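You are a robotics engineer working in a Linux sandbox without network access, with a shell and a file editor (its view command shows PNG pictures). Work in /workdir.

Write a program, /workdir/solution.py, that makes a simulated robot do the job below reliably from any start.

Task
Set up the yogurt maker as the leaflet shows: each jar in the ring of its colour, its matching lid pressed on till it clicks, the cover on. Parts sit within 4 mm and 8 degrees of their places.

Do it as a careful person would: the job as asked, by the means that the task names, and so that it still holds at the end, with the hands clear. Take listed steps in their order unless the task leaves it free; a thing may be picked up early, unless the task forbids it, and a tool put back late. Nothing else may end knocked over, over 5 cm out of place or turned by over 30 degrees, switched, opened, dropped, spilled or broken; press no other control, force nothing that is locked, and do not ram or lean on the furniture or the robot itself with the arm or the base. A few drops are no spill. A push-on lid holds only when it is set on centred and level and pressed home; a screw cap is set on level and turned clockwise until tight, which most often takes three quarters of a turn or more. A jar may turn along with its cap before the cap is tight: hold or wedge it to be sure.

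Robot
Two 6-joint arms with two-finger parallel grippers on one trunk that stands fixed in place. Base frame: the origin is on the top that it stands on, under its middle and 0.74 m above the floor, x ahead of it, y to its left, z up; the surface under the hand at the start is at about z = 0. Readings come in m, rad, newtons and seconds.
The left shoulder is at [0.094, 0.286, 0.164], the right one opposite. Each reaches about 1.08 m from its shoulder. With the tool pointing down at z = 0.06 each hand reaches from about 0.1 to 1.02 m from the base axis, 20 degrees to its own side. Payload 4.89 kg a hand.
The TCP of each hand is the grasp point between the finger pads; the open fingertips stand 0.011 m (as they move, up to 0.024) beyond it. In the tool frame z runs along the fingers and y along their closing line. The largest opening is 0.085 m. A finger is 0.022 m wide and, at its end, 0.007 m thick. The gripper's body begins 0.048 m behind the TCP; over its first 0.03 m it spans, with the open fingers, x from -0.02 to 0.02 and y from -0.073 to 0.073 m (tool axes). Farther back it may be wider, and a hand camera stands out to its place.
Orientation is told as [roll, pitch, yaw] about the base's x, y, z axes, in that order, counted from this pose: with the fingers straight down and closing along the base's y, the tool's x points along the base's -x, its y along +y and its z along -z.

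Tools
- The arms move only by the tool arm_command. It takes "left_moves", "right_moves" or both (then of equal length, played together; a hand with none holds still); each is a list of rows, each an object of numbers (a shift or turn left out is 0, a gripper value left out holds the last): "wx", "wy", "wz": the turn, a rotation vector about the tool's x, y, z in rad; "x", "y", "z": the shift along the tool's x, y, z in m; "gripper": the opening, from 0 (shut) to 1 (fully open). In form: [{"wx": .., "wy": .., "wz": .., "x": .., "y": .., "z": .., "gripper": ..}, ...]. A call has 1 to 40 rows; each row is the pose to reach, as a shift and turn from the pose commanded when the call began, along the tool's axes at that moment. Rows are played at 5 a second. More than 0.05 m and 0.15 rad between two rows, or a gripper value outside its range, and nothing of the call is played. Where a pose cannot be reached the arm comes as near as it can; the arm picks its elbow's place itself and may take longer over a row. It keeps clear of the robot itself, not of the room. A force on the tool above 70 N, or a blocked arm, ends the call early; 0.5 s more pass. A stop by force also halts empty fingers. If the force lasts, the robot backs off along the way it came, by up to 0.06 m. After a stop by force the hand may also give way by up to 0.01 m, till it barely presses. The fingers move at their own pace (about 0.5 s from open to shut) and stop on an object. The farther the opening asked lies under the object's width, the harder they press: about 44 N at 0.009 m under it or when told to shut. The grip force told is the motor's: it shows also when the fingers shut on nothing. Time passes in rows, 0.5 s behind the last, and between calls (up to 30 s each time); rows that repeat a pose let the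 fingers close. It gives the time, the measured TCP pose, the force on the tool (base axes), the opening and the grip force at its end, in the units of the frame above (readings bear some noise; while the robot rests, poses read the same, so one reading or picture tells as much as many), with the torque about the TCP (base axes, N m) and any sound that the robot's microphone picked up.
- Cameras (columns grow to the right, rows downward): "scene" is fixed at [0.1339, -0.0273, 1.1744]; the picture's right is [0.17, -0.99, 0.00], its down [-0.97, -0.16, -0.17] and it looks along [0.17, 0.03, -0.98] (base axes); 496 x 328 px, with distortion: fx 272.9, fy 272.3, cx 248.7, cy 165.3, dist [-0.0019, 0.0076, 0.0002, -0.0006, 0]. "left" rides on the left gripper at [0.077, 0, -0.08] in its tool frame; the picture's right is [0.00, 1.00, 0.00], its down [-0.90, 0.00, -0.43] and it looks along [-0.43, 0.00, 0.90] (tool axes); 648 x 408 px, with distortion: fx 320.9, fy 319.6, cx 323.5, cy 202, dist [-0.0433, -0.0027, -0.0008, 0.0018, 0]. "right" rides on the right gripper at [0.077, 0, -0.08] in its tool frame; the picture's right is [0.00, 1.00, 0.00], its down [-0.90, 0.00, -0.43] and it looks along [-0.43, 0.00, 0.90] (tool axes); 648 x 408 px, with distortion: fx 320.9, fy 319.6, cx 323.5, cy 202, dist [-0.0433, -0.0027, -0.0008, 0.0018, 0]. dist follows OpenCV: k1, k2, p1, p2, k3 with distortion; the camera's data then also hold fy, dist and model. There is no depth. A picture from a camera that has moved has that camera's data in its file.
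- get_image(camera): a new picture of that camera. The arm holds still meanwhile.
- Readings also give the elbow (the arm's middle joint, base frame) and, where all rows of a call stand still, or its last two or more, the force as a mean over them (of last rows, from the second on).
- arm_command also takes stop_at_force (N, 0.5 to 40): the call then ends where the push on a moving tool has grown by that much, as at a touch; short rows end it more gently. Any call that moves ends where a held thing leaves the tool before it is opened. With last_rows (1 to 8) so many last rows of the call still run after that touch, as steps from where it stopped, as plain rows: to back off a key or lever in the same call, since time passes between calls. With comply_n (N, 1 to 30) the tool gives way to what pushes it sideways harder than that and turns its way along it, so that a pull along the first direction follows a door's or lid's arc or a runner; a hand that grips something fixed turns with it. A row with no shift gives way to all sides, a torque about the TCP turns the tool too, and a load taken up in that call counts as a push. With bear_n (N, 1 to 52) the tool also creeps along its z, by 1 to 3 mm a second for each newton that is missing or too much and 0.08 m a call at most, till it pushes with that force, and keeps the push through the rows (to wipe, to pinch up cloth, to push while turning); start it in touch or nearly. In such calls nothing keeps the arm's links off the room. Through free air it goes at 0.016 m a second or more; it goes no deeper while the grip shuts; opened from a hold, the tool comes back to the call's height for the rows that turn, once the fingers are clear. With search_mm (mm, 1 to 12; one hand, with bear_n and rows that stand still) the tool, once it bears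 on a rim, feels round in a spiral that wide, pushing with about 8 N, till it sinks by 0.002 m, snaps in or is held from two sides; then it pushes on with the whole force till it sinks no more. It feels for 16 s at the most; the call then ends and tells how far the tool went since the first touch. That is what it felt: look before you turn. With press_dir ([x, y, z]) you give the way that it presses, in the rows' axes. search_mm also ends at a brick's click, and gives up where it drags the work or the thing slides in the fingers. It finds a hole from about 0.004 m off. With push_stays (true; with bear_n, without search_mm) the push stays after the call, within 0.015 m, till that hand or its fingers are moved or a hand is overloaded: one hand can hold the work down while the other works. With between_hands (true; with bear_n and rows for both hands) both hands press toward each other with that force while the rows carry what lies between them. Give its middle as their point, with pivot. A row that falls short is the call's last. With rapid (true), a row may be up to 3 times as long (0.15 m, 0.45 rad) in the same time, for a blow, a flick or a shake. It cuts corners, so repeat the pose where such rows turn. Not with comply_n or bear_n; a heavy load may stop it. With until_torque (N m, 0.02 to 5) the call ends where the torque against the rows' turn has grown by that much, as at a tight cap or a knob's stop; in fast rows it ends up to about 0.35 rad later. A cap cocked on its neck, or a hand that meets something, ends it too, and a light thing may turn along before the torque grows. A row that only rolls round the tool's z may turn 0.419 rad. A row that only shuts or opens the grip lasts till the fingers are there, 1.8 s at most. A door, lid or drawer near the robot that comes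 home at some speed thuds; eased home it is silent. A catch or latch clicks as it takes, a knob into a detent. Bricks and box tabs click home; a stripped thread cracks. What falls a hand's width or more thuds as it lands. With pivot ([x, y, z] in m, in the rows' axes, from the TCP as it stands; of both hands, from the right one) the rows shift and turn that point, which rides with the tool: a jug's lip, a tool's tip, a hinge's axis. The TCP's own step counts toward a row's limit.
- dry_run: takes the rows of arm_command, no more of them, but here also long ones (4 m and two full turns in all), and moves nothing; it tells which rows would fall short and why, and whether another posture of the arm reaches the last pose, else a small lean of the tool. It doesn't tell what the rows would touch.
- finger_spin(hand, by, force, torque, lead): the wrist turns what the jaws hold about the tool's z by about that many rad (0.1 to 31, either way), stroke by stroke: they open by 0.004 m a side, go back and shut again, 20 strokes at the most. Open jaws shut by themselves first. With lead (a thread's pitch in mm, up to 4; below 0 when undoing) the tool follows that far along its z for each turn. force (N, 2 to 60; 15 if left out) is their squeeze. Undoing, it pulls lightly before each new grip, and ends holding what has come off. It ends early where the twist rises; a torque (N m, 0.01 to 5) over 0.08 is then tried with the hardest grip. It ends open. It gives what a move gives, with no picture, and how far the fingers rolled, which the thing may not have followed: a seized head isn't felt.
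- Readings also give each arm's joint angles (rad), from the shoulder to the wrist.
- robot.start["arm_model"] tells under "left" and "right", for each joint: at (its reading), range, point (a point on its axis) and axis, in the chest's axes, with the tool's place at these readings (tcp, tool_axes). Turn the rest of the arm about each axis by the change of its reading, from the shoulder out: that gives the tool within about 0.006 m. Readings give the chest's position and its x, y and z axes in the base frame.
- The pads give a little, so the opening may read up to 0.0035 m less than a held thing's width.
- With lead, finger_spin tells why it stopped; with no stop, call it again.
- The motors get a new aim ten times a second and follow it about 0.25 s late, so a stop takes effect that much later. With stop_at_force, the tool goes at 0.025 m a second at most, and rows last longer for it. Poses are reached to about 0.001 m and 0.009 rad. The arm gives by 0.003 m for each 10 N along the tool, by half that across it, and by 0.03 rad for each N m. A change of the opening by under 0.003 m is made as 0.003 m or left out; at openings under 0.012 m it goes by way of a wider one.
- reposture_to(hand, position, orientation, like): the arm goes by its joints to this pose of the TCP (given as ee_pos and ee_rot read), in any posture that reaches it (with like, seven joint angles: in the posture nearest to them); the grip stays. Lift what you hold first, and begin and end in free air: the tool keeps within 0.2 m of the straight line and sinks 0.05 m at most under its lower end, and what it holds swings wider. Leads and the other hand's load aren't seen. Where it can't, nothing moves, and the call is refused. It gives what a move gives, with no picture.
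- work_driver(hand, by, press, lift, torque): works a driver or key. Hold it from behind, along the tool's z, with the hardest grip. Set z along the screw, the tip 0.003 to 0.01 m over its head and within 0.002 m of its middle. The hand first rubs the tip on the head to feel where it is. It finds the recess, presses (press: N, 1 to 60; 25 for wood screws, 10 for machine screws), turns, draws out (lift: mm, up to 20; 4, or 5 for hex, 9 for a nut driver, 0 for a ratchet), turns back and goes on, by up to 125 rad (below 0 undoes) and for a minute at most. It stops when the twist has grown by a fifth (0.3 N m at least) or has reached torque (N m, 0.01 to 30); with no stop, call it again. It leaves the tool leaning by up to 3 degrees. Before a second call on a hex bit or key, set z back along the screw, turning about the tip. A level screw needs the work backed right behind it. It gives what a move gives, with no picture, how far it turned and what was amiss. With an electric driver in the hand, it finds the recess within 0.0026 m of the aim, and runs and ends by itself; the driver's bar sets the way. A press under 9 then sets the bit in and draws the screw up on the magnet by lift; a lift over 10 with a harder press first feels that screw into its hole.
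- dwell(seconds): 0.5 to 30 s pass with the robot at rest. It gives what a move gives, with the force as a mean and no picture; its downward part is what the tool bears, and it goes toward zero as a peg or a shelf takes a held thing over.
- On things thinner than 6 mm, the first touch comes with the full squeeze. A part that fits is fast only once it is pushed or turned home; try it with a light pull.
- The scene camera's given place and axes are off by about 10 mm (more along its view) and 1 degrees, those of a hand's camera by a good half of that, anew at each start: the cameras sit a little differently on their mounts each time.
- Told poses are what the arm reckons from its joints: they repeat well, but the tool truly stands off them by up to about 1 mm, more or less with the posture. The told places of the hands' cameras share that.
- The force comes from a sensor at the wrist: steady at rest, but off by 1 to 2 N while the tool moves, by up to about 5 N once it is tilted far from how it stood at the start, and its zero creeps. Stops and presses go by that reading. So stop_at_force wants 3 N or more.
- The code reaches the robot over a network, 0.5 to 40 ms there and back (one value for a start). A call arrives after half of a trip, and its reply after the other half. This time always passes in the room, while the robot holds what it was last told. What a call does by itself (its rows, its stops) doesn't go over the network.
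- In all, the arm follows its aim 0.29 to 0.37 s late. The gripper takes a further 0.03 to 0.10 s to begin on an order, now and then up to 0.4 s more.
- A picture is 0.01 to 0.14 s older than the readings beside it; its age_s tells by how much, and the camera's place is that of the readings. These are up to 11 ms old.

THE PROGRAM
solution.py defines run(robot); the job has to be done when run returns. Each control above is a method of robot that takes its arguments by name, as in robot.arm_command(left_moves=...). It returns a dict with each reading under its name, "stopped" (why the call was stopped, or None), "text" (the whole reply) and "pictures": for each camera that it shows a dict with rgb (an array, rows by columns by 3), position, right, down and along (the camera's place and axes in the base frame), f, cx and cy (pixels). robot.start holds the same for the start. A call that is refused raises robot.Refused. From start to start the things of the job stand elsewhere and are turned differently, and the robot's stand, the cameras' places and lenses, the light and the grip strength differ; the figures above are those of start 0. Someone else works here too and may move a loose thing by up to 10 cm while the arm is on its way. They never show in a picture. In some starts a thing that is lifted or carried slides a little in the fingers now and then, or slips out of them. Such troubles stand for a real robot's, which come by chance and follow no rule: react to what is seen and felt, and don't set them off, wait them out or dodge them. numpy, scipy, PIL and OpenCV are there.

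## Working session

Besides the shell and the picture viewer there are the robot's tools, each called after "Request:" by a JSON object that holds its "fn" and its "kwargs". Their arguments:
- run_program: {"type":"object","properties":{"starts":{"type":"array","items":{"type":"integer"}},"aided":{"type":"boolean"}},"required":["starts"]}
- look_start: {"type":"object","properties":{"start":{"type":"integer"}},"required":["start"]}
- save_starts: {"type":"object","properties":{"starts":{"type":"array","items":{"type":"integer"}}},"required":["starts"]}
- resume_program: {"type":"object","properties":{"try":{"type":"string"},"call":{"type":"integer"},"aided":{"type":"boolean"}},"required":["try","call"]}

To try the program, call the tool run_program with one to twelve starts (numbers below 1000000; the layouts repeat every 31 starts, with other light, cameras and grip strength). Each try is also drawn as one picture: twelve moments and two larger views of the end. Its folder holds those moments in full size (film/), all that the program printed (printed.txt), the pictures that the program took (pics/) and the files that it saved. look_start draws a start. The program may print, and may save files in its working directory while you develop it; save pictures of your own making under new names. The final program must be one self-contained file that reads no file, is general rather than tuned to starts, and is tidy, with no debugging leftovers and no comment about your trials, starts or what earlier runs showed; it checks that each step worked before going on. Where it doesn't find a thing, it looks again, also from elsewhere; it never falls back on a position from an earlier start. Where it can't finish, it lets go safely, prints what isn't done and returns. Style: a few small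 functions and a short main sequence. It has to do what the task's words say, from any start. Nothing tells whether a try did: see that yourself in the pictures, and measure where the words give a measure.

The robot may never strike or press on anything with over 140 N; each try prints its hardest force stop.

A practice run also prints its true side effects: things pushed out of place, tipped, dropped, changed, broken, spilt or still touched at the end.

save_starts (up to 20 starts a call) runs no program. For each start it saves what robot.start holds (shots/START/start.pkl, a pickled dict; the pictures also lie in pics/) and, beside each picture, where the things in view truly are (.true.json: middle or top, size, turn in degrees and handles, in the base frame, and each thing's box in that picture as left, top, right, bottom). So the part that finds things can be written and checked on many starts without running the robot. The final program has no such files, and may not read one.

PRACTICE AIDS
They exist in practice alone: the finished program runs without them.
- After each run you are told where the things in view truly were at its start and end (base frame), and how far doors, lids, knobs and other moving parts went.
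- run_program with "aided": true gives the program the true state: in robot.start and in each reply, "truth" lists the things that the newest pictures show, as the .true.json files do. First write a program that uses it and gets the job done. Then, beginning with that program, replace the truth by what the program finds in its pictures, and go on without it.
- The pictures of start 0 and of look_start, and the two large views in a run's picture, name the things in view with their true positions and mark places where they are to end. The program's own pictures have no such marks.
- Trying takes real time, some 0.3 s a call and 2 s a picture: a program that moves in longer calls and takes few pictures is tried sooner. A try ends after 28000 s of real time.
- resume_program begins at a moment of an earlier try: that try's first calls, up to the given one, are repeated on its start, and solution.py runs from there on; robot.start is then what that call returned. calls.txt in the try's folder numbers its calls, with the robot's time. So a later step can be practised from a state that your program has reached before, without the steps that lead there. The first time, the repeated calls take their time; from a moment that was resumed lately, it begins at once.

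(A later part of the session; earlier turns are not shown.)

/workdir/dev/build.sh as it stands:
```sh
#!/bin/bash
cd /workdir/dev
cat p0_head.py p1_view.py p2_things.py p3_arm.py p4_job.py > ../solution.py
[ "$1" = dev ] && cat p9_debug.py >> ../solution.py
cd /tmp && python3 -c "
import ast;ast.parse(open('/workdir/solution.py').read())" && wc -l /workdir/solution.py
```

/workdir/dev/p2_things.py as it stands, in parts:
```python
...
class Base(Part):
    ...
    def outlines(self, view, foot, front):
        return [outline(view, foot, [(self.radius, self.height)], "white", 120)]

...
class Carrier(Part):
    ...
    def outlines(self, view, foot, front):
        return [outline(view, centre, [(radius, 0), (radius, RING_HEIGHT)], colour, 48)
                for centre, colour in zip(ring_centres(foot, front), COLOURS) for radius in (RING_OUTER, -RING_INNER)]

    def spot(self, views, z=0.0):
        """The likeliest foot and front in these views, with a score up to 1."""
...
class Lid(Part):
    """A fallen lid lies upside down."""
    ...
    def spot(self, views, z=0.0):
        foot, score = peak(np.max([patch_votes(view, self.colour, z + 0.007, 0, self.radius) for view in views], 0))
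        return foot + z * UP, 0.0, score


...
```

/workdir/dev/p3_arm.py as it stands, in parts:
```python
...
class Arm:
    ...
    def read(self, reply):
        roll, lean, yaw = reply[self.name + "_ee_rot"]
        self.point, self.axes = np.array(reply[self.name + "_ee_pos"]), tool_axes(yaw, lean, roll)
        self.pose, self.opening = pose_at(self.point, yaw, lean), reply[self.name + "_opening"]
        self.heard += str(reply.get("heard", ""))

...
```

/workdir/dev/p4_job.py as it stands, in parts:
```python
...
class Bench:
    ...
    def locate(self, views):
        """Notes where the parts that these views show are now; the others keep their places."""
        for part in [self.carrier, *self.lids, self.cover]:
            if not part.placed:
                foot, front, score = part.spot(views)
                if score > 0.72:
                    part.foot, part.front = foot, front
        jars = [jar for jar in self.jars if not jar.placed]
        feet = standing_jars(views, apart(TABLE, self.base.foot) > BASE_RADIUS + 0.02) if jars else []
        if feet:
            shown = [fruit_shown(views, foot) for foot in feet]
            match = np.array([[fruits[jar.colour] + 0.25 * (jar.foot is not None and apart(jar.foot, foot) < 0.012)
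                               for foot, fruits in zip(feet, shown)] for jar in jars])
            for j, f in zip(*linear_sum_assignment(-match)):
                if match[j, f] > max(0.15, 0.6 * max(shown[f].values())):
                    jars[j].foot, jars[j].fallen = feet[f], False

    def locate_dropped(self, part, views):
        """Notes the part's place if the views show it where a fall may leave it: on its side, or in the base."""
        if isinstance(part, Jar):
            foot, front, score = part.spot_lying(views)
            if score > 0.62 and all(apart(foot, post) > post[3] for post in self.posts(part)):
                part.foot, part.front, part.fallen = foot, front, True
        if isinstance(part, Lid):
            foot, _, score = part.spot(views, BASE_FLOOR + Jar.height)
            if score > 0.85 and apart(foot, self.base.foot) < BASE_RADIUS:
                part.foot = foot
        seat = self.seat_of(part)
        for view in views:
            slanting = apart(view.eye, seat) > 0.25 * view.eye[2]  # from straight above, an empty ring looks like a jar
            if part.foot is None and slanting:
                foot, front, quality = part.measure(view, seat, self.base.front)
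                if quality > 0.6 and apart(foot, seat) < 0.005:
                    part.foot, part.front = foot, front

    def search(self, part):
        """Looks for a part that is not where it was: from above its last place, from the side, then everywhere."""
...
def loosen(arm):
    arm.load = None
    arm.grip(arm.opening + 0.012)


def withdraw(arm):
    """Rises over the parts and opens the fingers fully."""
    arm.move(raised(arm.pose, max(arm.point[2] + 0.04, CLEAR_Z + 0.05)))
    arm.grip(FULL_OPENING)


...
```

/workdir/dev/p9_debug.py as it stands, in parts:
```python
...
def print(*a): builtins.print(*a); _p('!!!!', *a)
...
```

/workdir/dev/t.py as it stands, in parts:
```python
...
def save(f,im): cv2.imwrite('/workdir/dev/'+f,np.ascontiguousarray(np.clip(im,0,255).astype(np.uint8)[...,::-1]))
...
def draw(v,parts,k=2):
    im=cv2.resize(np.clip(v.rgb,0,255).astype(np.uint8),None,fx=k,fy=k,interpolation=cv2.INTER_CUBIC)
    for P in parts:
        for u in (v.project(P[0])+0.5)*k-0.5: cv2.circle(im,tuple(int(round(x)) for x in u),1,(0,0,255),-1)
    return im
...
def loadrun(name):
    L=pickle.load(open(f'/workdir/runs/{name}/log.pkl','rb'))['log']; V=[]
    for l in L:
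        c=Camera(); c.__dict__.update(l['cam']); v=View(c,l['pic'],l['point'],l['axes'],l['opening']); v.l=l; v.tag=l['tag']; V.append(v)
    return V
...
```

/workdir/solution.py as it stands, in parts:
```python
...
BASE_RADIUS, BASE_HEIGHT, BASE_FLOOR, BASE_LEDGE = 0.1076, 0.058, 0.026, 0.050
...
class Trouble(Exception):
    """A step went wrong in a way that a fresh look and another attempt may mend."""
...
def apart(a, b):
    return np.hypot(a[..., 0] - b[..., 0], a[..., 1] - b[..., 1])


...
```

Request:
{"fn": "run_program", "kwargs": {"starts": [124,125,126,127,128,129,130,131,132,133,134,135]}}

```text
start 124: the program ran to its end; ended at 427 s after 290 calls; force stops 0; side effects: none; picture: runs/024_start124/film.png
truly, at the start (base frame, m): yogurt maker base middle [0.328, 0.01, 0.029], turned -91.0 degrees; jar carrier middle [0.481, 0.264, 0.039], turned 89.0 degrees; strawberry yogurt jar middle [0.331, 0.215, 0.033], turned -102.0 degrees; blueberry yogurt jar middle [0.338, 0.438, 0.033], turned 142.0 degrees; lemon yogurt jar middle [0.201, 0.362, 0.033], turned -81.0 degrees; kiwi yogurt jar middle [0.094, 0.175, 0.033], turned -178.0 degrees; peach yogurt jar middle [0.147, 0.046, 0.033], turned -122.0 degrees; dome cover middle [0.486, -0.279, 0.043], turned -87.0 degrees; red jar lid middle [0.274, -0.151, 0.007], turned -154.0 degrees; purple jar lid middle [0.17, -0.274, 0.007], turned 87.0 degrees; yellow jar lid middle [0.229, -0.37, 0.007], turned 50.0 degrees; green jar lid middle [0.284, -0.261, 0.007], turned -4.0 degrees; orange jar lid middle [0.147, -0.055, 0.007], turned -113.0 degrees; leaflet middle [0.712, -0.026, 0.133], turned -91.0 degrees
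truly, at the end (base frame, m): yogurt maker base middle [0.328, 0.01, 0.029], turned -91.0 degrees; jar carrier middle [0.322, 0.011, 0.065], turned -91.0 degrees; strawberry yogurt jar middle [0.265, 0.012, 0.059], turned -149.0 degrees; blueberry yogurt jar middle [0.308, -0.048, 0.059], turned 99.0 degrees; lemon yogurt jar middle [0.378, -0.027, 0.059], turned -50.0 degrees; kiwi yogurt jar middle [0.38, 0.046, 0.059], turned 167.0 degrees; peach yogurt jar middle [0.309, 0.072, 0.059], turned -84.0 degrees; dome cover middle [0.328, 0.01, 0.093], turned -87.0 degrees; red jar lid middle [0.265, 0.012, 0.089], turned -88.0 degrees; purple jar lid middle [0.308, -0.048, 0.089], turned 46.0 degrees; yellow jar lid middle [0.378, -0.027, 0.089], turned 104.0 degrees; green jar lid middle [0.38, 0.046, 0.089], turned 99.0 degrees; orange jar lid middle [0.309, 0.072, 0.089], turned -119.0 degrees
yellow jar: it is not where it was
The yogurt maker is set up.

start 125: the program ran to its end; ended at 427 s after 300 calls; force stops 0; side effects: none; picture: runs/024_start125/film.png
truly, at the start (base frame, m): yogurt maker base middle [0.325, 0.024, 0.029], turned -91.0 degrees; jar carrier middle [0.527, 0.364, 0.039], turned 27.0 degrees; strawberry yogurt jar middle [0.103, 0.064, 0.033], turned -99.0 degrees; blueberry yogurt jar middle [0.323, 0.316, 0.033], turned 78.0 degrees; lemon yogurt jar middle [0.198, 0.402, 0.033], turned 56.0 degrees; kiwi yogurt jar middle [0.273, 0.221, 0.033], turned 160.0 degrees; peach yogurt jar middle [0.519, 0.097, 0.033], turned -116.0 degrees; dome cover middle [0.42, -0.276, 0.043], turned -99.0 degrees; red jar lid middle [0.049, -0.15, 0.007], turned -138.0 degrees; purple jar lid middle [0.095, -0.266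, 0.007], turned -164.0 degrees; yellow jar lid middle [0.246, -0.181, 0.007], turned 42.0 degrees; green jar lid middle [0.396, -0.467, 0.007], turned -50.0 degrees; orange jar lid middle [0.519, -0.007, 0.007], turned -139.0 degrees; leaflet middle [0.709, -0.022, 0.133], turned -92.0 degrees
truly, at the end (base frame, m): yogurt maker base middle [0.325, 0.024, 0.029], turned -91.0 degrees; jar carrier middle [0.319, 0.024, 0.065], turned -91.0 degrees; strawberry yogurt jar middle [0.263, 0.024, 0.059], turned 102.0 degrees; blueberry yogurt jar middle [0.305, -0.035, 0.059], turned 64.0 degrees; lemon yogurt jar middle [0.375, -0.014, 0.059], turned -116.0 degrees; kiwi yogurt jar middle [0.376, 0.062, 0.059], turned 128.0 degrees; peach yogurt jar middle [0.306, 0.085, 0.059], turned 9.0 degrees; dome cover middle [0.325, 0.024, 0.093], turned -99.0 degrees; red jar lid middle [0.263, 0.024, 0.089], turned 108.0 degrees; purple jar lid middle [0.305, -0.035, 0.089], turned 154.0 degrees; yellow jar lid middle [0.375, -0.014, 0.089], turned 73.0 degrees; green jar lid middle [0.376, 0.062, 0.089], turned -82.0 degrees; orange jar lid middle [0.306, 0.085, 0.089], turned 171.0 degrees
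orange jar: it is not where it was
The yogurt maker is set up.

start 126: the program ran to its end; ended at 477 s after 319 calls; force stops 0; side effects: none; picture: runs/024_start126/film.png
truly, at the start (base frame, m): yogurt maker base middle [0.41, -0.007, 0.029], turned 88.0 degrees; jar carrier middle [0.454, 0.245, 0.039], turned 1.0 degrees; strawberry yogurt jar middle [0.183, 0.029, 0.033], turned -146.0 degrees; blueberry yogurt jar middle [0.463, 0.459, 0.033], turned 39.0 degrees; lemon yogurt jar middle [0.282, 0.393, 0.033], turned -164.0 degrees; kiwi yogurt jar middle [0.219, 0.273, 0.033], turned -79.0 degrees; peach yogurt jar middle [0.201, 0.163, 0.033], turned -105.0 degrees; dome cover middle [0.468, -0.273, 0.043], turned -84.0 degrees; red jar lid middle [0.183, -0.079, 0.007], turned 175.0 degrees; purple jar lid middle [0.173, -0.33, 0.007], turned 168.0 degrees; yellow jar lid middle [0.206, -0.256, 0.007], turned 93.0 degrees; green jar lid middle [0.083, -0.163, 0.007], turned -118.0 degrees; orange jar lid middle [0.25, -0.169, 0.007], turned 2.0 degrees; leaflet middle [0.72, -0.012, 0.133], turned -91.0 degrees
truly, at the end (base frame, m): yogurt maker base middle [0.411, -0.007, 0.029], turned 88.0 degrees; jar carrier middle [0.416, -0.007, 0.065], turned 86.0 degrees; strawberry yogurt jar middle [0.473, -0.01, 0.059], turned 170.0 degrees; blueberry yogurt jar middle [0.435, 0.053, 0.059], turned -95.0 degrees; lemon yogurt jar middle [0.361, 0.035, 0.059], turned -1.0 degrees; kiwi yogurt jar middle [0.356, -0.039, 0.059], turned -95.0 degrees; peach yogurt jar middle [0.426, -0.066, 0.059], turned 131.0 degrees; dome cover middle [0.41, -0.006, 0.093], turned -84.0 degrees; red jar lid middle [0.473, -0.01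, 0.089], turned -124.0 degrees; purple jar lid middle [0.435, 0.053, 0.089], turned 169.0 degrees; yellow jar lid middle [0.361, 0.035, 0.089], turned 122.0 degrees; green jar lid middle [0.356, -0.039, 0.089], turned -19.0 degrees; orange jar lid middle [0.426, -0.066, 0.089], turned -5.0 degrees
red jar: it slipped out of the fingers
red jar: it is not where it was
The yogurt maker is set up.

start 127: the program ran to its end; ended at 431 s after 285 calls; force stops 0; side effects: none; picture: runs/024_start127/film.png
truly, at the start (base frame, m): yogurt maker base middle [0.276, 0.0, 0.029], turned -90.0 degrees; jar carrier middle [0.382, 0.295, 0.039], turned -78.0 degrees; strawberry yogurt jar middle [0.51, -0.014, 0.033], turned -80.0 degrees; blueberry yogurt jar middle [0.303, 0.498, 0.033], turned -157.0 degrees; lemon yogurt jar middle [0.208, 0.239, 0.033], turned -100.0 degrees; kiwi yogurt jar middle [0.101, 0.199, 0.033], turned 29.0 degrees; dome cover middle [0.397, -0.308, 0.043], turned -129.0 degrees; red jar lid middle [0.428, -0.016, 0.007], turned 91.0 degrees; purple jar lid middle [0.051, -0.107, 0.007], turned -124.0 degrees; yellow jar lid middle [0.118, 0.029, 0.007], turned -67.0 degrees; green jar lid middle [0.201, -0.37, 0.007], turned 107.0 degrees; orange jar lid middle [0.181, -0.264, 0.007], turned -95.0 degrees; leaflet middle [0.662, 0.021, 0.133], turned -90.0 degrees
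truly, at the end (base frame, m): yogurt maker base middle [0.276, 0.0, 0.029], turned -90.0 degrees; jar carrier middle [0.27, 0.0, 0.065], turned -90.0 degrees; strawberry yogurt jar middle [0.213, 0.001, 0.059], turned -102.0 degrees; blueberry yogurt jar middle [0.256, -0.06, 0.059], turned 71.0 degrees; lemon yogurt jar middle [0.327, -0.037, 0.059], turned 172.0 degrees; kiwi yogurt jar middle [0.327, 0.035, 0.059], turned -3.0 degrees; peach yogurt jar middle [0.256, 0.06, 0.059], turned 141.0 degrees; dome cover middle [0.276, 0.0, 0.093], turned -84.0 degrees; red jar lid middle [0.213, 0.001, 0.089], turned 91.0 degrees; purple jar lid middle [0.256, -0.06, 0.089], turned -120.0 degrees; yellow jar lid middle [0.327, -0.037, 0.089], turned 54.0 degrees; green jar lid middle [0.327, 0.035, 0.089], turned -63.0 degrees; orange jar lid middle [0.256, 0.06, 0.089], turned -106.0 degrees
The yogurt maker is set up.

start 128: the program ran to its end; ended at 403 s after 288 calls; force stops 0; side effects: none; picture: runs/024_start128/film.png
truly, at the start (base frame, m): yogurt maker base middle [0.336, -0.071, 0.029], turned -94.0 degrees; jar carrier middle [0.421, 0.398, 0.039], turned -13.0 degrees; strawberry yogurt jar middle [0.278, 0.223, 0.033], turned 84.0 degrees; blueberry yogurt jar middle [0.247, 0.397, 0.033], turned 69.0 degrees; lemon yogurt jar middle [0.508, 0.072, 0.033], turned -45.0 degrees; kiwi yogurt jar middle [0.177, 0.215, 0.033], turned 1.0 degrees; peach yogurt jar middle [0.513, 0.171, 0.033], turned -7.0 degrees; dome cover middle [0.552, -0.334, 0.043], turned 20.0 degrees; red jar lid middle [0.24, -0.42, 0.007], turned 77.0 degrees; purple jar lid middle [0.105, -0.015, 0.007], turned -144.0 degrees; yellow jar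 lid middle [0.309, -0.266, 0.007], turned 57.0 degrees; green jar lid middle [0.143, -0.207, 0.007], turned -163.0 degrees; orange jar lid middle [0.339, -0.366, 0.007], turned 42.0 degrees; leaflet middle [0.707, 0.065, 0.133], turned -92.0 degrees
truly, at the end (base frame, m): yogurt maker base middle [0.336, -0.071, 0.029], turned -94.0 degrees; jar carrier middle [0.33, -0.07, 0.065], turned -94.0 degrees; strawberry yogurt jar middle [0.273, -0.065, 0.059], turned 11.0 degrees; blueberry yogurt jar middle [0.312, -0.129, 0.059], turned 69.0 degrees; lemon yogurt jar middle [0.385, -0.111, 0.059], turned -106.0 degrees; kiwi yogurt jar middle [0.39, -0.037, 0.059], turned -35.0 degrees; peach yogurt jar middle [0.321, -0.009, 0.059], turned 72.0 degrees; dome cover middle [0.336, -0.071, 0.093], turned 65.0 degrees; red jar lid middle [0.273, -0.065, 0.089], turned -107.0 degrees; purple jar lid middle [0.312, -0.129, 0.089], turned 149.0 degrees; yellow jar lid middle [0.385, -0.111, 0.089], turned 85.0 degrees; green jar lid middle [0.39, -0.037, 0.089], turned -64.0 degrees; orange jar lid middle [0.321, -0.009, 0.089], turned 33.0 degrees
The yogurt maker is set up.

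start 129: the program ran to its end; ended at 405 s after 279 calls; force stops 0; side effects: none; picture: runs/024_start129/film.png
truly, at the start (base frame, m): yogurt maker base middle [0.326, 0.0, 0.029], turned -90.0 degrees; jar carrier middle [0.429, 0.232, 0.039], turned -94.0 degrees; blueberry yogurt jar middle [0.196, 0.39, 0.033], turned 93.0 degrees; lemon yogurt jar middle [0.269, 0.268, 0.033], turned 151.0 degrees; kiwi yogurt jar middle [0.208, 0.177, 0.033], turned 101.0 degrees; peach yogurt jar middle [0.53, 0.006, 0.033], turned 6.0 degrees; dome cover middle [0.486, -0.25, 0.043], turned -90.0 degrees; red jar lid middle [0.322, -0.199, 0.007], turned 13.0 degrees; purple jar lid middle [0.151, -0.076, 0.007], turned -63.0 degrees; yellow jar lid middle [0.113, -0.263, 0.007], turned -46.0 degrees; green jar lid middle [0.234, -0.279, 0.007], turned -131.0 degrees; orange jar lid middle [0.555, -0.093, 0.007], turned -8.0 degrees; leaflet middle [0.71, -0.037, 0.133], turned -91.0 degrees
truly, at the end (base frame, m): yogurt maker base middle [0.326, 0.0, 0.029], turned -90.0 degrees; jar carrier middle [0.32, 0.0, 0.065], turned -91.0 degrees; strawberry yogurt jar middle [0.263, 0.0, 0.059], turned -111.0 degrees; blueberry yogurt jar middle [0.307, -0.06, 0.059], turned 27.0 degrees; lemon yogurt jar middle [0.377, -0.037, 0.059], turned 46.0 degrees; kiwi yogurt jar middle [0.378, 0.036, 0.059], turned 87.0 degrees; peach yogurt jar middle [0.307, 0.06, 0.059], turned 90.0 degrees; dome cover middle [0.326, 0.001, 0.093], turned -90.0 degrees; red jar lid middle [0.263, 0.0, 0.089], turned 56.0 degrees; purple jar lid middle [0.307, -0.06, 0.089], turned -104.0 degrees; yellow jar lid middle [0.377, -0.037, 0.089], turned -15.0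 degrees; green jar lid middle [0.378, 0.036, 0.089], turned -28.0 degrees; orange jar lid middle [0.307, 0.06, 0.089], turned -82.0 degrees
The yogurt maker is set up.

start 130: the program ran to its end; ended at 393 s after 283 calls; force stops 0; side effects: none; picture: runs/024_start130/film.png
truly, at the start (base frame, m): yogurt maker base middle [0.355, -0.058, 0.029], turned -88.0 degrees; jar carrier middle [0.47, 0.198, 0.039], turned -70.0 degrees; strawberry yogurt jar middle [0.295, 0.116, 0.033], turned -83.0 degrees; blueberry yogurt jar middle [0.489, 0.366, 0.033], turned -45.0 degrees; lemon yogurt jar middle [0.15, 0.302, 0.033], turned -118.0 degrees; kiwi yogurt jar middle [0.137, -0.112, 0.033], turned 103.0 degrees; peach yogurt jar middle [0.11, 0.112, 0.033], turned 32.0 degrees; dome cover middle [0.479, -0.316, 0.043], turned -91.0 degrees; red jar lid middle [0.307, -0.259, 0.007], turned -77.0 degrees; purple jar lid middle [0.154, -0.278, 0.007], turned 148.0 degrees; yellow jar lid middle [0.091, -0.006, 0.007], turned 176.0 degrees; green jar lid middle [0.278, -0.547, 0.007], turned -5.0 degrees; orange jar lid middle [0.255, -0.371, 0.007], turned -164.0 degrees; leaflet middle [0.712, -0.045, 0.133], turned -91.0 degrees
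truly, at the end (base frame, m): yogurt maker base middle [0.355, -0.058, 0.029], turned -88.0 degrees; jar carrier middle [0.35, -0.058, 0.065], turned -88.0 degrees; strawberry yogurt jar middle [0.293, -0.06, 0.059], turned -127.0 degrees; blueberry yogurt jar middle [0.339, -0.118, 0.059], turned -151.0 degrees; lemon yogurt jar middle [0.409, -0.094, 0.059], turned 135.0 degrees; kiwi yogurt jar middle [0.407, -0.019, 0.059], turned 95.0 degrees; peach yogurt jar middle [0.335, 0.002, 0.059], turned 73.0 degrees; dome cover middle [0.356, -0.058, 0.093], turned -91.0 degrees; red jar lid middle [0.293, -0.06, 0.089], turned -9.0 degrees; purple jar lid middle [0.339, -0.118, 0.089], turned 109.0 degrees; yellow jar lid middle [0.409, -0.094, 0.089], turned -61.0 degrees; green jar lid middle [0.407, -0.019, 0.089], turned 76.0 degrees; orange jar lid middle [0.335, 0.002, 0.089], turned -168.0 degrees
The yogurt maker is set up.

start 131: the program ran to its end; ended at 435 s after 296 calls; force stops 0; side effects: none; picture: runs/024_start131/film.png
truly, at the start (base frame, m): yogurt maker base middle [0.395, 0.066, 0.029], turned -95.0 degrees; jar carrier middle [0.461, 0.326, 0.039], turned 154.0 degrees; strawberry yogurt jar middle [0.198, 0.022, 0.033], turned 164.0 degrees; blueberry yogurt jar middle [0.24, 0.35, 0.033], turned 1.0 degrees; lemon yogurt jar middle [0.226, 0.191, 0.033], turned 35.0 degrees; kiwi yogurt jar middle [0.089, 0.104, 0.033], turned -61.0 degrees; peach yogurt jar middle [0.232, -0.079, 0.033], turned 80.0 degrees; dome cover middle [0.439, -0.192, 0.043], turned -92.0 degrees; red jar lid middle [0.332, -0.351, 0.007], turned -68.0 degrees; purple jar lid middle [0.243, -0.229, 0.007], turned 90.0 degrees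; yellow jar lid middle [0.1, -0.036, 0.007], turned 16.0 degrees; green jar lid middle [0.11, -0.253, 0.007], turned 71.0 degrees; orange jar lid middle [0.477, -0.348, 0.007], turned -17.0 degrees; leaflet middle [0.714, -0.06, 0.133], turned -89.0 degrees
truly, at the end (base frame, m): yogurt maker base middle [0.395, 0.066, 0.029], turned -95.0 degrees; jar carrier middle [0.39, 0.067, 0.065], turned -96.0 degrees; strawberry yogurt jar middle [0.333, 0.072, 0.059], turned 130.0 degrees; blueberry yogurt jar middle [0.371, 0.008, 0.059], turned 1.0 degrees; lemon yogurt jar middle [0.443, 0.024, 0.059], turned -73.0 degrees; kiwi yogurt jar middle [0.451, 0.099, 0.059], turned -31.0 degrees; peach yogurt jar middle [0.383, 0.128, 0.059], turned 137.0 degrees; dome cover middle [0.395, 0.066, 0.093], turned -69.0 degrees; red jar lid middle [0.333, 0.072, 0.089], turned -15.0 degrees; purple jar lid middle [0.371, 0.008, 0.089], turned 45.0 degrees; yellow jar lid middle [0.443, 0.024, 0.089], turned 154.0 degrees; green jar lid middle [0.451, 0.099, 0.089], turned 170.0 degrees; orange jar lid middle [0.383, 0.128, 0.089], turned 133.0 degrees
red lid: no hand can get at it
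The yogurt maker is set up.

start 132: the program ran to its end; ended at 411 s after 279 calls; force stops 0; side effects: none; picture: runs/024_start132/film.png
truly, at the start (base frame, m): yogurt maker base middle [0.339, 0.203, 0.029], turned -94.0 degrees; jar carrier middle [0.45, 0.562, 0.039], turned 1.0 degrees; strawberry yogurt jar middle [0.287, 0.381, 0.033], turned -31.0 degrees; blueberry yogurt jar middle [0.242, 0.647, 0.033], turned 155.0 degrees; lemon yogurt jar middle [0.42, 0.369, 0.033], turned 85.0 degrees; kiwi yogurt jar middle [0.278, 0.484, 0.033], turned -35.0 degrees; peach yogurt jar middle [0.08, 0.253, 0.033], turned -158.0 degrees; dome cover middle [0.481, -0.043, 0.043], turned -89.0 degrees; red jar lid middle [0.509, 0.259, 0.007], turned -7.0 degrees; purple jar lid middle [0.303, -0.173, 0.007], turned -67.0 degrees; yellow jar lid middle [0.29, -0.023, 0.007], turned -126.0 degrees; green jar lid middle [0.469, -0.213, 0.007], turned 33.0 degrees; orange jar lid middle [0.142, 0.045, 0.007], turned 66.0 degrees; leaflet middle [0.717, 0.199, 0.133], turned -91.0 degrees
truly, at the end (base frame, m): yogurt maker base middle [0.339, 0.203, 0.029], turned -94.0 degrees; jar carrier middle [0.333, 0.203, 0.065], turned -93.0 degrees; strawberry yogurt jar middle [0.276, 0.207, 0.059], turned -119.0 degrees; blueberry yogurt jar middle [0.316, 0.145, 0.059], turned -46.0 degrees; lemon yogurt jar middle [0.388, 0.165, 0.059], turned 114.0 degrees; kiwi yogurt jar middle [0.391, 0.238, 0.059], turned -24.0 degrees; peach yogurt jar middle [0.322, 0.264, 0.059], turned -122.0 degrees; dome cover middle [0.338, 0.203, 0.093], turned -67.0 degrees; red jar lid middle [0.276, 0.207, 0.089], turned 11.0 degrees; purple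 jar lid middle [0.316, 0.145, 0.089], turned -21.0 degrees; yellow jar lid middle [0.388, 0.165, 0.089], turned 151.0 degrees; green jar lid middle [0.391, 0.238, 0.089], turned 67.0 degrees; orange jar lid middle [0.322, 0.264, 0.089], turned 104.0 degrees
The yogurt maker is set up.

start 133: the program ran to its end; ended at 425 s after 299 calls; force stops 0; side effects: none; picture: runs/024_start133/film.png
truly, at the start (base frame, m): yogurt maker base middle [0.308, 0.004, 0.029], turned 89.0 degrees; jar carrier middle [0.407, 0.258, 0.039], turned -69.0 degrees; strawberry yogurt jar middle [0.242, 0.197, 0.033], turned -72.0 degrees; blueberry yogurt jar middle [0.376, 0.425, 0.033], turned 28.0 degrees; kiwi yogurt jar middle [0.074, 0.217, 0.033], turned 31.0 degrees; peach yogurt jar middle [0.235, -0.197, 0.033], turned -173.0 degrees; dome cover middle [0.436, -0.25, 0.043], turned -90.0 degrees; red jar lid middle [0.173, -0.293, 0.007], turned -164.0 degrees; purple jar lid middle [0.132, -0.083, 0.007], turned 46.0 degrees; yellow jar lid middle [0.267, -0.289, 0.007], turned 47.0 degrees; green jar lid middle [0.272, -0.419, 0.007], turned -91.0 degrees; orange jar lid middle [0.385, -0.447, 0.007], turned -178.0 degrees; leaflet middle [0.661, 0.037, 0.133], turned -89.0 degrees
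truly, at the end (base frame, m): yogurt maker base middle [0.308, 0.003, 0.029], turned 89.0 degrees; jar carrier middle [0.314, 0.003, 0.065], turned 90.0 degrees; strawberry yogurt jar middle [0.371, 0.003, 0.059], turned -140.0 degrees; blueberry yogurt jar middle [0.328, 0.063, 0.059], turned -103.0 degrees; lemon yogurt jar middle [0.258, 0.039, 0.059], turned 44.0 degrees; kiwi yogurt jar middle [0.258, -0.034, 0.059], turned 0.0 degrees; peach yogurt jar middle [0.329, -0.057, 0.059], turned 93.0 degrees; dome cover middle [0.308, 0.003, 0.093], turned -90.0 degrees; red jar lid middle [0.371, 0.003, 0.089], turned -7.0 degrees; purple jar lid middle [0.328, 0.063, 0.089], turned 10.0 degrees; yellow jar lid middle [0.258, 0.039, 0.089], turned 79.0 degrees; green jar lid middle [0.258, -0.034, 0.089], turned -54.0 degrees; orange jar lid middle [0.329, -0.057, 0.089], turned -42.0 degrees
The yogurt maker is set up.

start 134: the program ran to its end; ended at 416 s after 294 calls; force stops 0; side effects: none; picture: runs/024_start134/film.png
truly, at the start (base frame, m): yogurt maker base middle [0.315, -0.099, 0.029], turned -90.0 degrees; jar carrier middle [0.456, 0.147, 0.039], turned -88.0 degrees; strawberry yogurt jar middle [0.327, 0.364, 0.033], turned -71.0 degrees; blueberry yogurt jar middle [0.31, 0.186, 0.033], turned -97.0 degrees; lemon yogurt jar middle [0.289, 0.086, 0.033], turned -116.0 degrees; kiwi yogurt jar middle [0.072, 0.196, 0.033], turned 138.0 degrees; peach yogurt jar middle [0.107, 0.03, 0.033], turned 32.0 degrees; dome cover middle [0.474, -0.342, 0.043], turned -86.0 degrees; purple jar lid middle [0.483, -0.163, 0.007], turned 163.0 degrees; yellow jar lid middle [0.214, -0.397, 0.007], turned -81.0 degrees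; green jar lid middle [0.283, -0.599, 0.007], turned -127.0 degrees; orange jar lid middle [0.112, -0.084, 0.007], turned -149.0 degrees; leaflet middle [0.708, -0.117, 0.133], turned -90.0 degrees
truly, at the end (base frame, m): yogurt maker base middle [0.315, -0.099, 0.029], turned -90.0 degrees; jar carrier middle [0.309, -0.099, 0.065], turned -91.0 degrees; strawberry yogurt jar middle [0.251, -0.098, 0.059], turned -95.0 degrees; blueberry yogurt jar middle [0.296, -0.159, 0.059], turned -54.0 degrees; lemon yogurt jar middle [0.366, -0.137, 0.059], turned 162.0 degrees; kiwi yogurt jar middle [0.368, -0.063, 0.059], turned 106.0 degrees; peach yogurt jar middle [0.297, -0.038, 0.059], turned -175.0 degrees; dome cover middle [0.316, -0.1, 0.093], turned -63.0 degrees; red jar lid middle [0.251, -0.098, 0.089], turned 108.0 degrees; purple jar lid middle [0.296, -0.159, 0.089], turned 54.0 degrees; yellow jar lid middle [0.366, -0.137, 0.089], turned 175.0 degrees; green jar lid middle [0.368, -0.063, 0.089], turned -24.0 degrees; orange jar lid middle [0.297, -0.038, 0.089], turned -109.0 degrees
The yogurt maker is set up.

start 135: the program ran to its end; ended at 500 s after 356 calls; force stops 0; side effects: none; picture: runs/024_start135/film.png
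truly, at the start (base frame, m): yogurt maker base middle [0.413, -0.091, 0.029], turned 160.0 degrees; jar carrier middle [0.472, 0.306, 0.039], turned 97.0 degrees; strawberry yogurt jar middle [0.149, -0.036, 0.033], turned 2.0 degrees; blueberry yogurt jar middle [0.306, 0.289, 0.033], turned 63.0 degrees; lemon yogurt jar middle [0.445, 0.125, 0.033], turned 82.0 degrees; kiwi yogurt jar middle [0.323, 0.095, 0.033], turned -91.0 degrees; peach yogurt jar middle [0.204, 0.105, 0.033], turned -120.0 degrees; dome cover middle [0.552, -0.403, 0.043], turned -89.0 degrees; red jar lid middle [0.074, -0.132, 0.007], turned 58.0 degrees; purple jar lid middle [0.188, -0.39, 0.007], turned -39.0 degrees; yellow jar lid middle [0.219, -0.218, 0.007], turned -48.0 degrees; green jar lid middle [0.327, -0.306, 0.007], turned -77.0 degrees; orange jar lid middle [0.189, -0.121, 0.007], turned -9.0 degrees; leaflet middle [0.699, -0.043, 0.133], turned -94.0 degrees
truly, at the end (base frame, m): yogurt maker base middle [0.413, -0.091, 0.029], turned 160.0 degrees; jar carrier middle [0.415, -0.086, 0.065], turned 159.0 degrees; strawberry yogurt jar middle [0.436, -0.033, 0.059], turned -107.0 degrees; blueberry yogurt jar middle [0.363, -0.052, 0.059], turned 24.0 degrees; lemon yogurt jar middle [0.361, -0.127, 0.059], turned -44.0 degrees; kiwi yogurt jar middle [0.43, -0.152, 0.059], turned -142.0 degrees; peach yogurt jar middle [0.476, -0.095, 0.059], turned -77.0 degrees; dome cover middle [0.413, -0.091, 0.093], turned -41.0 degrees; red jar lid middle [0.436, -0.033, 0.089], turned 150.0 degrees; purple jar lid middle [0.363, -0.052, 0.089], turned 61.0 degrees; yellow jar lid middle [0.361, -0.127, 0.089], turned 49.0 degrees; green jar lid middle [0.43, -0.152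, 0.089], turned -84.0 degrees; orange jar lid middle [0.476, -0.095, 0.089], turned -26.0 degrees
yellow jar: it slipped out of the fingers
red jar: it slipped out of the fingers
red jar: it slipped out of the fingers
The yogurt maker is set up.
```

```bash
cd /workdir/dev; cp cand_024.py good_024.py; ./build.sh dev
```

```text
1210 /workdir/solution.py
```

Request:
{"fn": "run_program", "kwargs": {"starts": [131,126]}}

```text
start 131: the program ran to its end; ended at 442 s after 307 calls; force stops 0; side effects: none; picture: runs/025_start131/film.png
truly, at the start (base frame, m): yogurt maker base middle [0.395, 0.066, 0.029], turned -95.0 degrees; jar carrier middle [0.461, 0.326, 0.039], turned 154.0 degrees; strawberry yogurt jar middle [0.198, 0.022, 0.033], turned 164.0 degrees; blueberry yogurt jar middle [0.24, 0.35, 0.033], turned 1.0 degrees; lemon yogurt jar middle [0.226, 0.191, 0.033], turned 35.0 degrees; kiwi yogurt jar middle [0.089, 0.104, 0.033], turned -61.0 degrees; peach yogurt jar middle [0.232, -0.079, 0.033], turned 80.0 degrees; dome cover middle [0.439, -0.192, 0.043], turned -92.0 degrees; red jar lid middle [0.332, -0.351, 0.007], turned -68.0 degrees; purple jar lid middle [0.243, -0.229, 0.007], turned 90.0 degrees; yellow jar lid middle [0.1, -0.036, 0.007], turned 16.0 degrees; green jar lid middle [0.11, -0.253, 0.007], turned 71.0 degrees; orange jar lid middle [0.477, -0.348, 0.007], turned -17.0 degrees; leaflet middle [0.714, -0.06, 0.133], turned -89.0 degrees
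truly, at the end (base frame, m): yogurt maker base middle [0.395, 0.066, 0.029], turned -95.0 degrees; jar carrier middle [0.39, 0.067, 0.065], turned -95.0 degrees; strawberry yogurt jar middle [0.333, 0.072, 0.059], turned 131.0 degrees; blueberry yogurt jar middle [0.372, 0.008, 0.059], turned 1.0 degrees; lemon yogurt jar middle [0.444, 0.026, 0.059], turned 90.0 degrees; kiwi yogurt jar middle [0.45, 0.098, 0.059], turned -31.0 degrees; peach yogurt jar middle [0.381, 0.128, 0.059], turned 139.0 degrees; dome cover middle [0.395, 0.067, 0.093], turned -70.0 degrees; red jar lid middle [0.333, 0.072, 0.089], turned -5.0 degrees; purple jar lid middle [0.372, 0.008, 0.089], turned 45.0 degrees; yellow jar lid middle [0.444, 0.026, 0.089], turned 155.0 degrees; green jar lid middle [0.45, 0.098, 0.089], turned 170.0 degrees; orange jar lid middle [0.381, 0.128, 0.089], turned 133.0 degrees
red lid: no hand can get at it
The yogurt maker is set up.

start 126: the program ran to its end; ended at 427 s after 291 calls; force stops 0; side effects: none; picture: runs/025_start126/film.png
truly, at the start (base frame, m): yogurt maker base middle [0.41, -0.007, 0.029], turned 88.0 degrees; jar carrier middle [0.454, 0.245, 0.039], turned 1.0 degrees; strawberry yogurt jar middle [0.183, 0.029, 0.033], turned -146.0 degrees; blueberry yogurt jar middle [0.463, 0.459, 0.033], turned 39.0 degrees; lemon yogurt jar middle [0.282, 0.393, 0.033], turned -164.0 degrees; kiwi yogurt jar middle [0.219, 0.273, 0.033], turned -79.0 degrees; peach yogurt jar middle [0.201, 0.163, 0.033], turned -105.0 degrees; dome cover middle [0.468, -0.273, 0.043], turned -84.0 degrees; red jar lid middle [0.183, -0.079, 0.007], turned 175.0 degrees; purple jar lid middle [0.173, -0.33, 0.007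], turned 168.0 degrees; yellow jar lid middle [0.206, -0.256, 0.007], turned 93.0 degrees; green jar lid middle [0.083, -0.163, 0.007], turned -118.0 degrees; orange jar lid middle [0.25, -0.169, 0.007], turned 2.0 degrees; leaflet middle [0.72, -0.012, 0.133], turned -91.0 degrees
truly, at the end (base frame, m): yogurt maker base middle [0.411, -0.007, 0.029], turned 88.0 degrees; jar carrier middle [0.416, -0.007, 0.065], turned 86.0 degrees; strawberry yogurt jar middle [0.473, -0.011, 0.059], turned 141.0 degrees; blueberry yogurt jar middle [0.435, 0.053, 0.059], turned -96.0 degrees; lemon yogurt jar middle [0.362, 0.035, 0.059], turned -3.0 degrees; kiwi yogurt jar middle [0.356, -0.041, 0.059], turned -101.0 degrees; peach yogurt jar middle [0.426, -0.067, 0.059], turned -68.0 degrees; dome cover middle [0.41, -0.007, 0.093], turned -84.0 degrees; red jar lid middle [0.473, -0.011, 0.089], turned -140.0 degrees; purple jar lid middle [0.435, 0.053, 0.089], turned 168.0 degrees; yellow jar lid middle [0.362, 0.035, 0.089], turned 118.0 degrees; green jar lid middle [0.356, -0.041, 0.089], turned -19.0 degrees; orange jar lid middle [0.426, -0.067, 0.089], turned -6.0 degrees
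The yogurt maker is set up.
```

```bash
cd /workdir/runs; grep -n "located\|!!!!" 025_start131/log.txt | sed -E 's/(purple|yellow|green|orange) (jar|lid)=\[[^]]*\] ?//g' | cut -c1-200; grep -n -B12 -A12 "no hand" 025_start131/log.txt | cut -c1-200
```

```text
42:   located carrier=[458 320] red jar=[198  20] red lid=[ 332 -352] orange lid=None cover=[ 440 -192] label 175.0
49:   located carrier=[458 320] red jar=[198  20] red lid=[ 332 -352] orange lid=None cover=[ 440 -194] label 175.0
60:   located carrier=[458 320] red jar=[198  20] red lid=[ 332 -352] cover=[ 440 -194] label 175.0
66:   located carrier=[460 322] red jar=[198  20] red lid=[ 332 -352] cover=[ 440 -194] label 175.0
92:   located red jar=[198  20] red lid=[ 332 -352] cover=[ 440 -194] label 175.0
122:   located red jar=[200  22] red lid=[382 108] cover=[ 440 -194] label 175.0
149:   located red lid=[382 108] cover=[ 440 -194] label 175.0
178:   located red lid=[382 108] cover=[ 440 -194] label 175.0
203:   located red lid=[382 108] cover=[ 440 -194] label 175.0
230:   located red lid=[382 108] cover=[ 440 -194] label 175.0
266:   located red lid=[382 108] cover=[ 440 -194] label 175.0
298:   located red lid=[382 108] cover=[ 440 -194] label 175.0
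327:   located red lid=[382 108] cover=[ 440 -194] label 175.0
352:!!!! red lid: no hand can get at it
355:   located red lid=None cover=[ 440 -194] label 175.0
358:   located red lid=None cover=[ 440 -192] label 175.0
366:   located red lid=[ 332 -350] cover=[ 440 -192] label 175.0
372:   located red lid=[ 330 -352] cover=[ 440 -192] label 175.0
402:   located cover=[ 440 -192] label 175.0
425:!!!! The yogurt maker is set up.
340-366.9 l carry<lower_in<insert [ 0.4424  0.0262  0.1275 -0.708   0.003 ] F [0.7, 0.5, 0.5] op 0.0531 
341-367.9 l settle<lower_in<insert [ 0.4425  0.0252  0.1265 -0.708   0.003 ] F [0.7, 0.5, 0.3] op 0.0531 
342-369.0 l settle<lower_in<insert [ 0.4423  0.0262  0.1265 -0.708   0.003 ] F [0.4, 0.3, 0.1] op 0.0531 
343-371.4 l feel_down<lower_in<insert [ 0.4432  0.0263  0.1055 -0.708   0.003 ] F [0.9, 0.5, 1.2] op 0.0531 {'stopped in row 10 (left hand)': 'the force on the tool changed by as much as was asked; th
344-373.6 l press<snap_on<install<install_all [ 0.4438  0.0259  0.1042 -0.709  -0.003 ] F [-3.5, 2.4, 28.6] op 0.0531 {'heard': 'snap'}
345-375.7 l grip<loosen<snap_on<install [ 0.4438  0.0259  0.1043 -0.709  -0.003 ] F [0.6, 0.4, 0.3] op 0.0651 
346-377.2 l withdraw<snap_on<install [ 0.4435  0.0261  0.1631 -0.709   0.002 ] F [0.6, 0.1, -0.6] op 0.0651 
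347-378.2 l grip<withdraw<snap_on<install [ 0.4435  0.026   0.1631 -0.706   0.004 ] F [0.5, 0.4, -0.4] op 0.0851 
348-  PIC 49 check_seated<install<install_all<run<run
349-   measure (base [ 0.3959  0.065  -0.    ] 0.0) -> ([ 0.3958  0.065  -0.    ] 0.0 0.6974)
350-   measure (carrier [0.3958 0.065  0.026 ] 3.0532) -> ([0.3965 0.0654 0.026 ] 3.0546 0.4798)
351-   measure (yellow lid [0.444  0.0241 0.082 ] 3.0543 0.0) -> ([0.4447 0.0247 0.082 ] 3.0543 0.7222)
352:!!!! red lid: no hand can get at it
353-379.7 l travel<views_from<view_over<search [ 0.4151  0.095   0.2549 -0.395   0.442 ] F [-0.5, -1.2, -0.1] op 0.0851 
354-  PIC 50 views_from<view_over<search<install_all<run
355-   located red lid=None cover=[ 440 -194] label 175.0
356-381.1 l travel<views_from<view_over<search [ 0.5149  0.0941  0.2551 -0.395   0.436 ] F [-0.9, -1.0, -0.3] op 0.0851 
357-  PIC 51 views_from<view_over<search<install_all<run
358-   located red lid=None cover=[ 440 -192] label 175.0
359-   measure (red lid [0.3337 0.0709 0.082 ] 3.0543) -> ([0.3432 0.0732 0.082 ] 3.0543 0.3194)
360-383.1 l travel<views_from<tour<search [0.369  0.3992 0.4403 0.002  0.419 ] F [-0.5, -1.4, 0.1] op 0.0851 
361-  PIC 52 views_from<tour<search<install_all<run
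362-384.8 l travel<views_from<tour<search [0.2997 0.1002 0.4598 0.002  0.445 ] F [-0.8, -0.5, 0.5] op 0.0851 
363-  PIC 53 views_from<tour<search<install_all<run
364-386.6 l travel<views_from<tour<search [ 0.28   -0.2402  0.3397 -0.006   0.436 ] F [-0.8, -0.4, 0.5] op 0.0851 
```

```bash
cd /workdir/runs; sed -n 116,124p 025_start131/log.txt | cut -c1-220; cd ../dev; cat > t20.py <<'E'
from t import *
import re
V=loadrun('025_start131')
L=open('/workdir/runs/025_start131/log.txt').read().split('\n')
i=int(re.search(r'PIC (\d+)',L[120]).group(1)); v=V[i]
l=Lid('red'); print(l.spot([v]), v.eye)
f=np.array([0.382,0.108,0.])
save('a.png',draw(v,l.outlines(v,f,0),2))
E
python3 t20.py
```

```text
   measure (orange jar [0.3816 0.1292 0.026 ] 3.0543 0.0) -> ([0.3815 0.1282 0.026 ] 3.0543 0.7222)
   plan_grasp (red jar) -> (right [0.198  0.02   0.045  0.7854 0.    ] 0.052 0.068)
   can_reach (right [0.198  0.02   0.16   0.7854 0.    ] [0.198  0.02   0.045  0.7854 0.    ]) -> True
147.6 r travel<approach<pick_up<install [0.1978 0.0202 0.1604 0.786  0.004 ] F [0.2, -0.6, 0.1] op 0.0683 
148.9 r travel<approach<pick_up [0.1982 0.0205 0.1164 0.787  0.004 ] F [-0.4, 0.2, 0.2] op 0.0683 
  PIC 26 look_closely<pick_up<install<install_all<run
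   located red jar=[200  22] purple jar=[238 348] yellow jar=[226 192] green jar=[ 90 104] red lid=[382 108] purple lid=[ 244 -228] yellow lid=[ 98 -32] green lid=[ 110 -256] orange lid=[ 476 -346] cover=[ 440 -194] labe
   measure (red jar [0.2   0.022 0.   ] 0.0) -> ([ 0.1987  0.0226 -0.    ] 0.0 0.75)
   can_reach (right [0.1987 0.0226 0.045  0.7854 0.    ]) -> True
(array([0.38, 0.11, 0.  ]), 0.0, np.float32(0.7881733)) [ 0.15 -0.03  0.2 ]
```

View /workdir/dev/a.png

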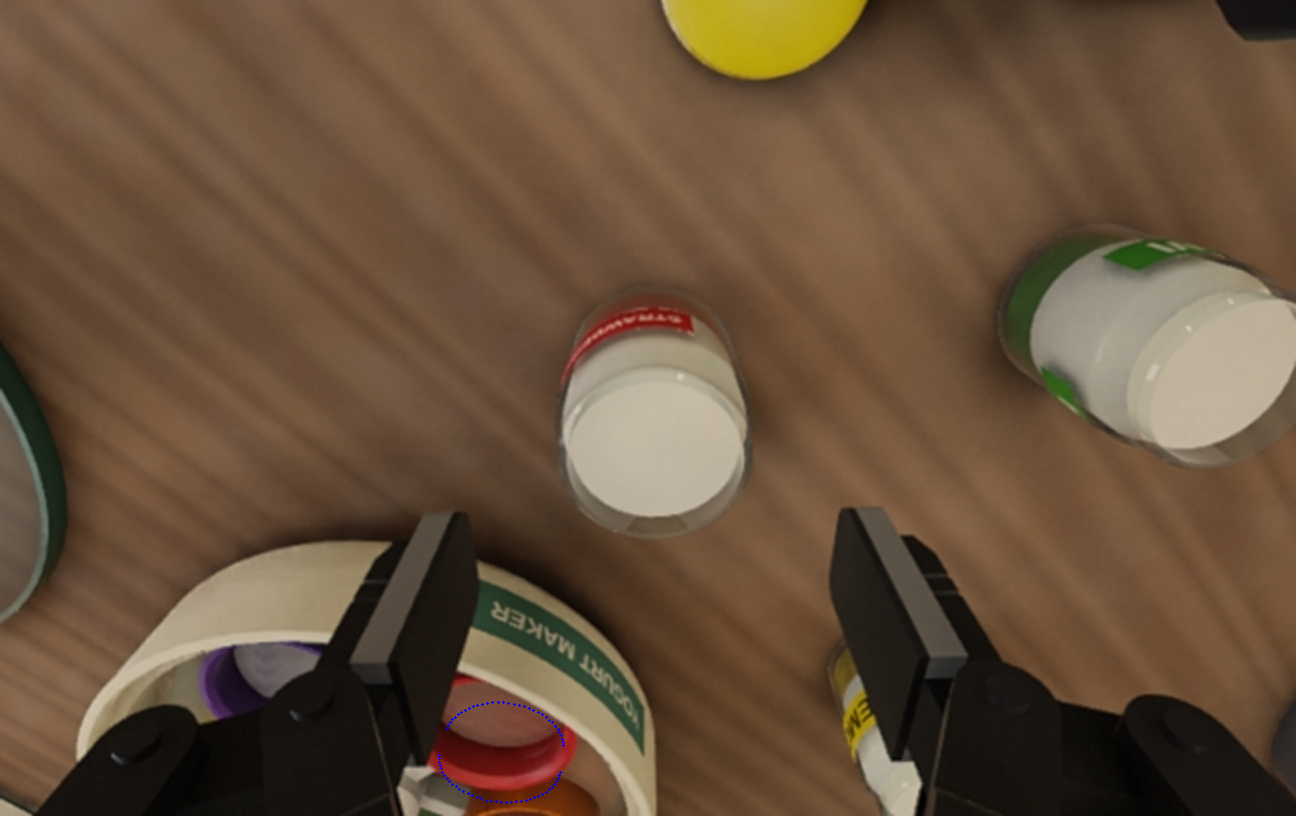

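```bash
cd /workdir/dev; python3 - <<'E'
s=open('p4_job.py').read()
def rep(a,b):
    global s
    assert s.count(a)==1,a
    s=s.replace(a,b)
rep('''                if score > 0.72:
                    part.foot, part.front = foot, front
''','''                if score > 0.72 and apart(foot, self.base.foot) > BASE_RADIUS + 0.02:
                    part.foot, part.front = foot, front
''')
rep('''            if score > 0.85 and apart(foot, self.base.foot) < BASE_RADIUS:
                part.foot = foot
''','''            if score > 0.85 and apart(foot, self.base.foot) < BASE_RADIUS:
                on_a_neck = any(apart(foot, jar.foot) < 0.006 for jar in self.jars)
                part.foot = np.r_[foot[:2], part.seat_z] if on_a_neck else foot
''')
open('p4_job.py','w').write(s)
E
cat > xe_seat.py <<'E'

_once = set(); _cs = check_seated; _so = snap_on
def snap_on(bench, lid):
    if lid.name in _once: return _so(bench, lid)
    loosen(bench.arm); withdraw(bench.arm)
def check_seated(bench, part):
    if part.name in _once: return _cs(bench, part)
    _once.add(part.name)
    raise Trouble("(fault) check failed")
E
./build.sh dev; cat xe_seat.py >> ../solution.py
```

```text
1211 /workdir/solution.py
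```

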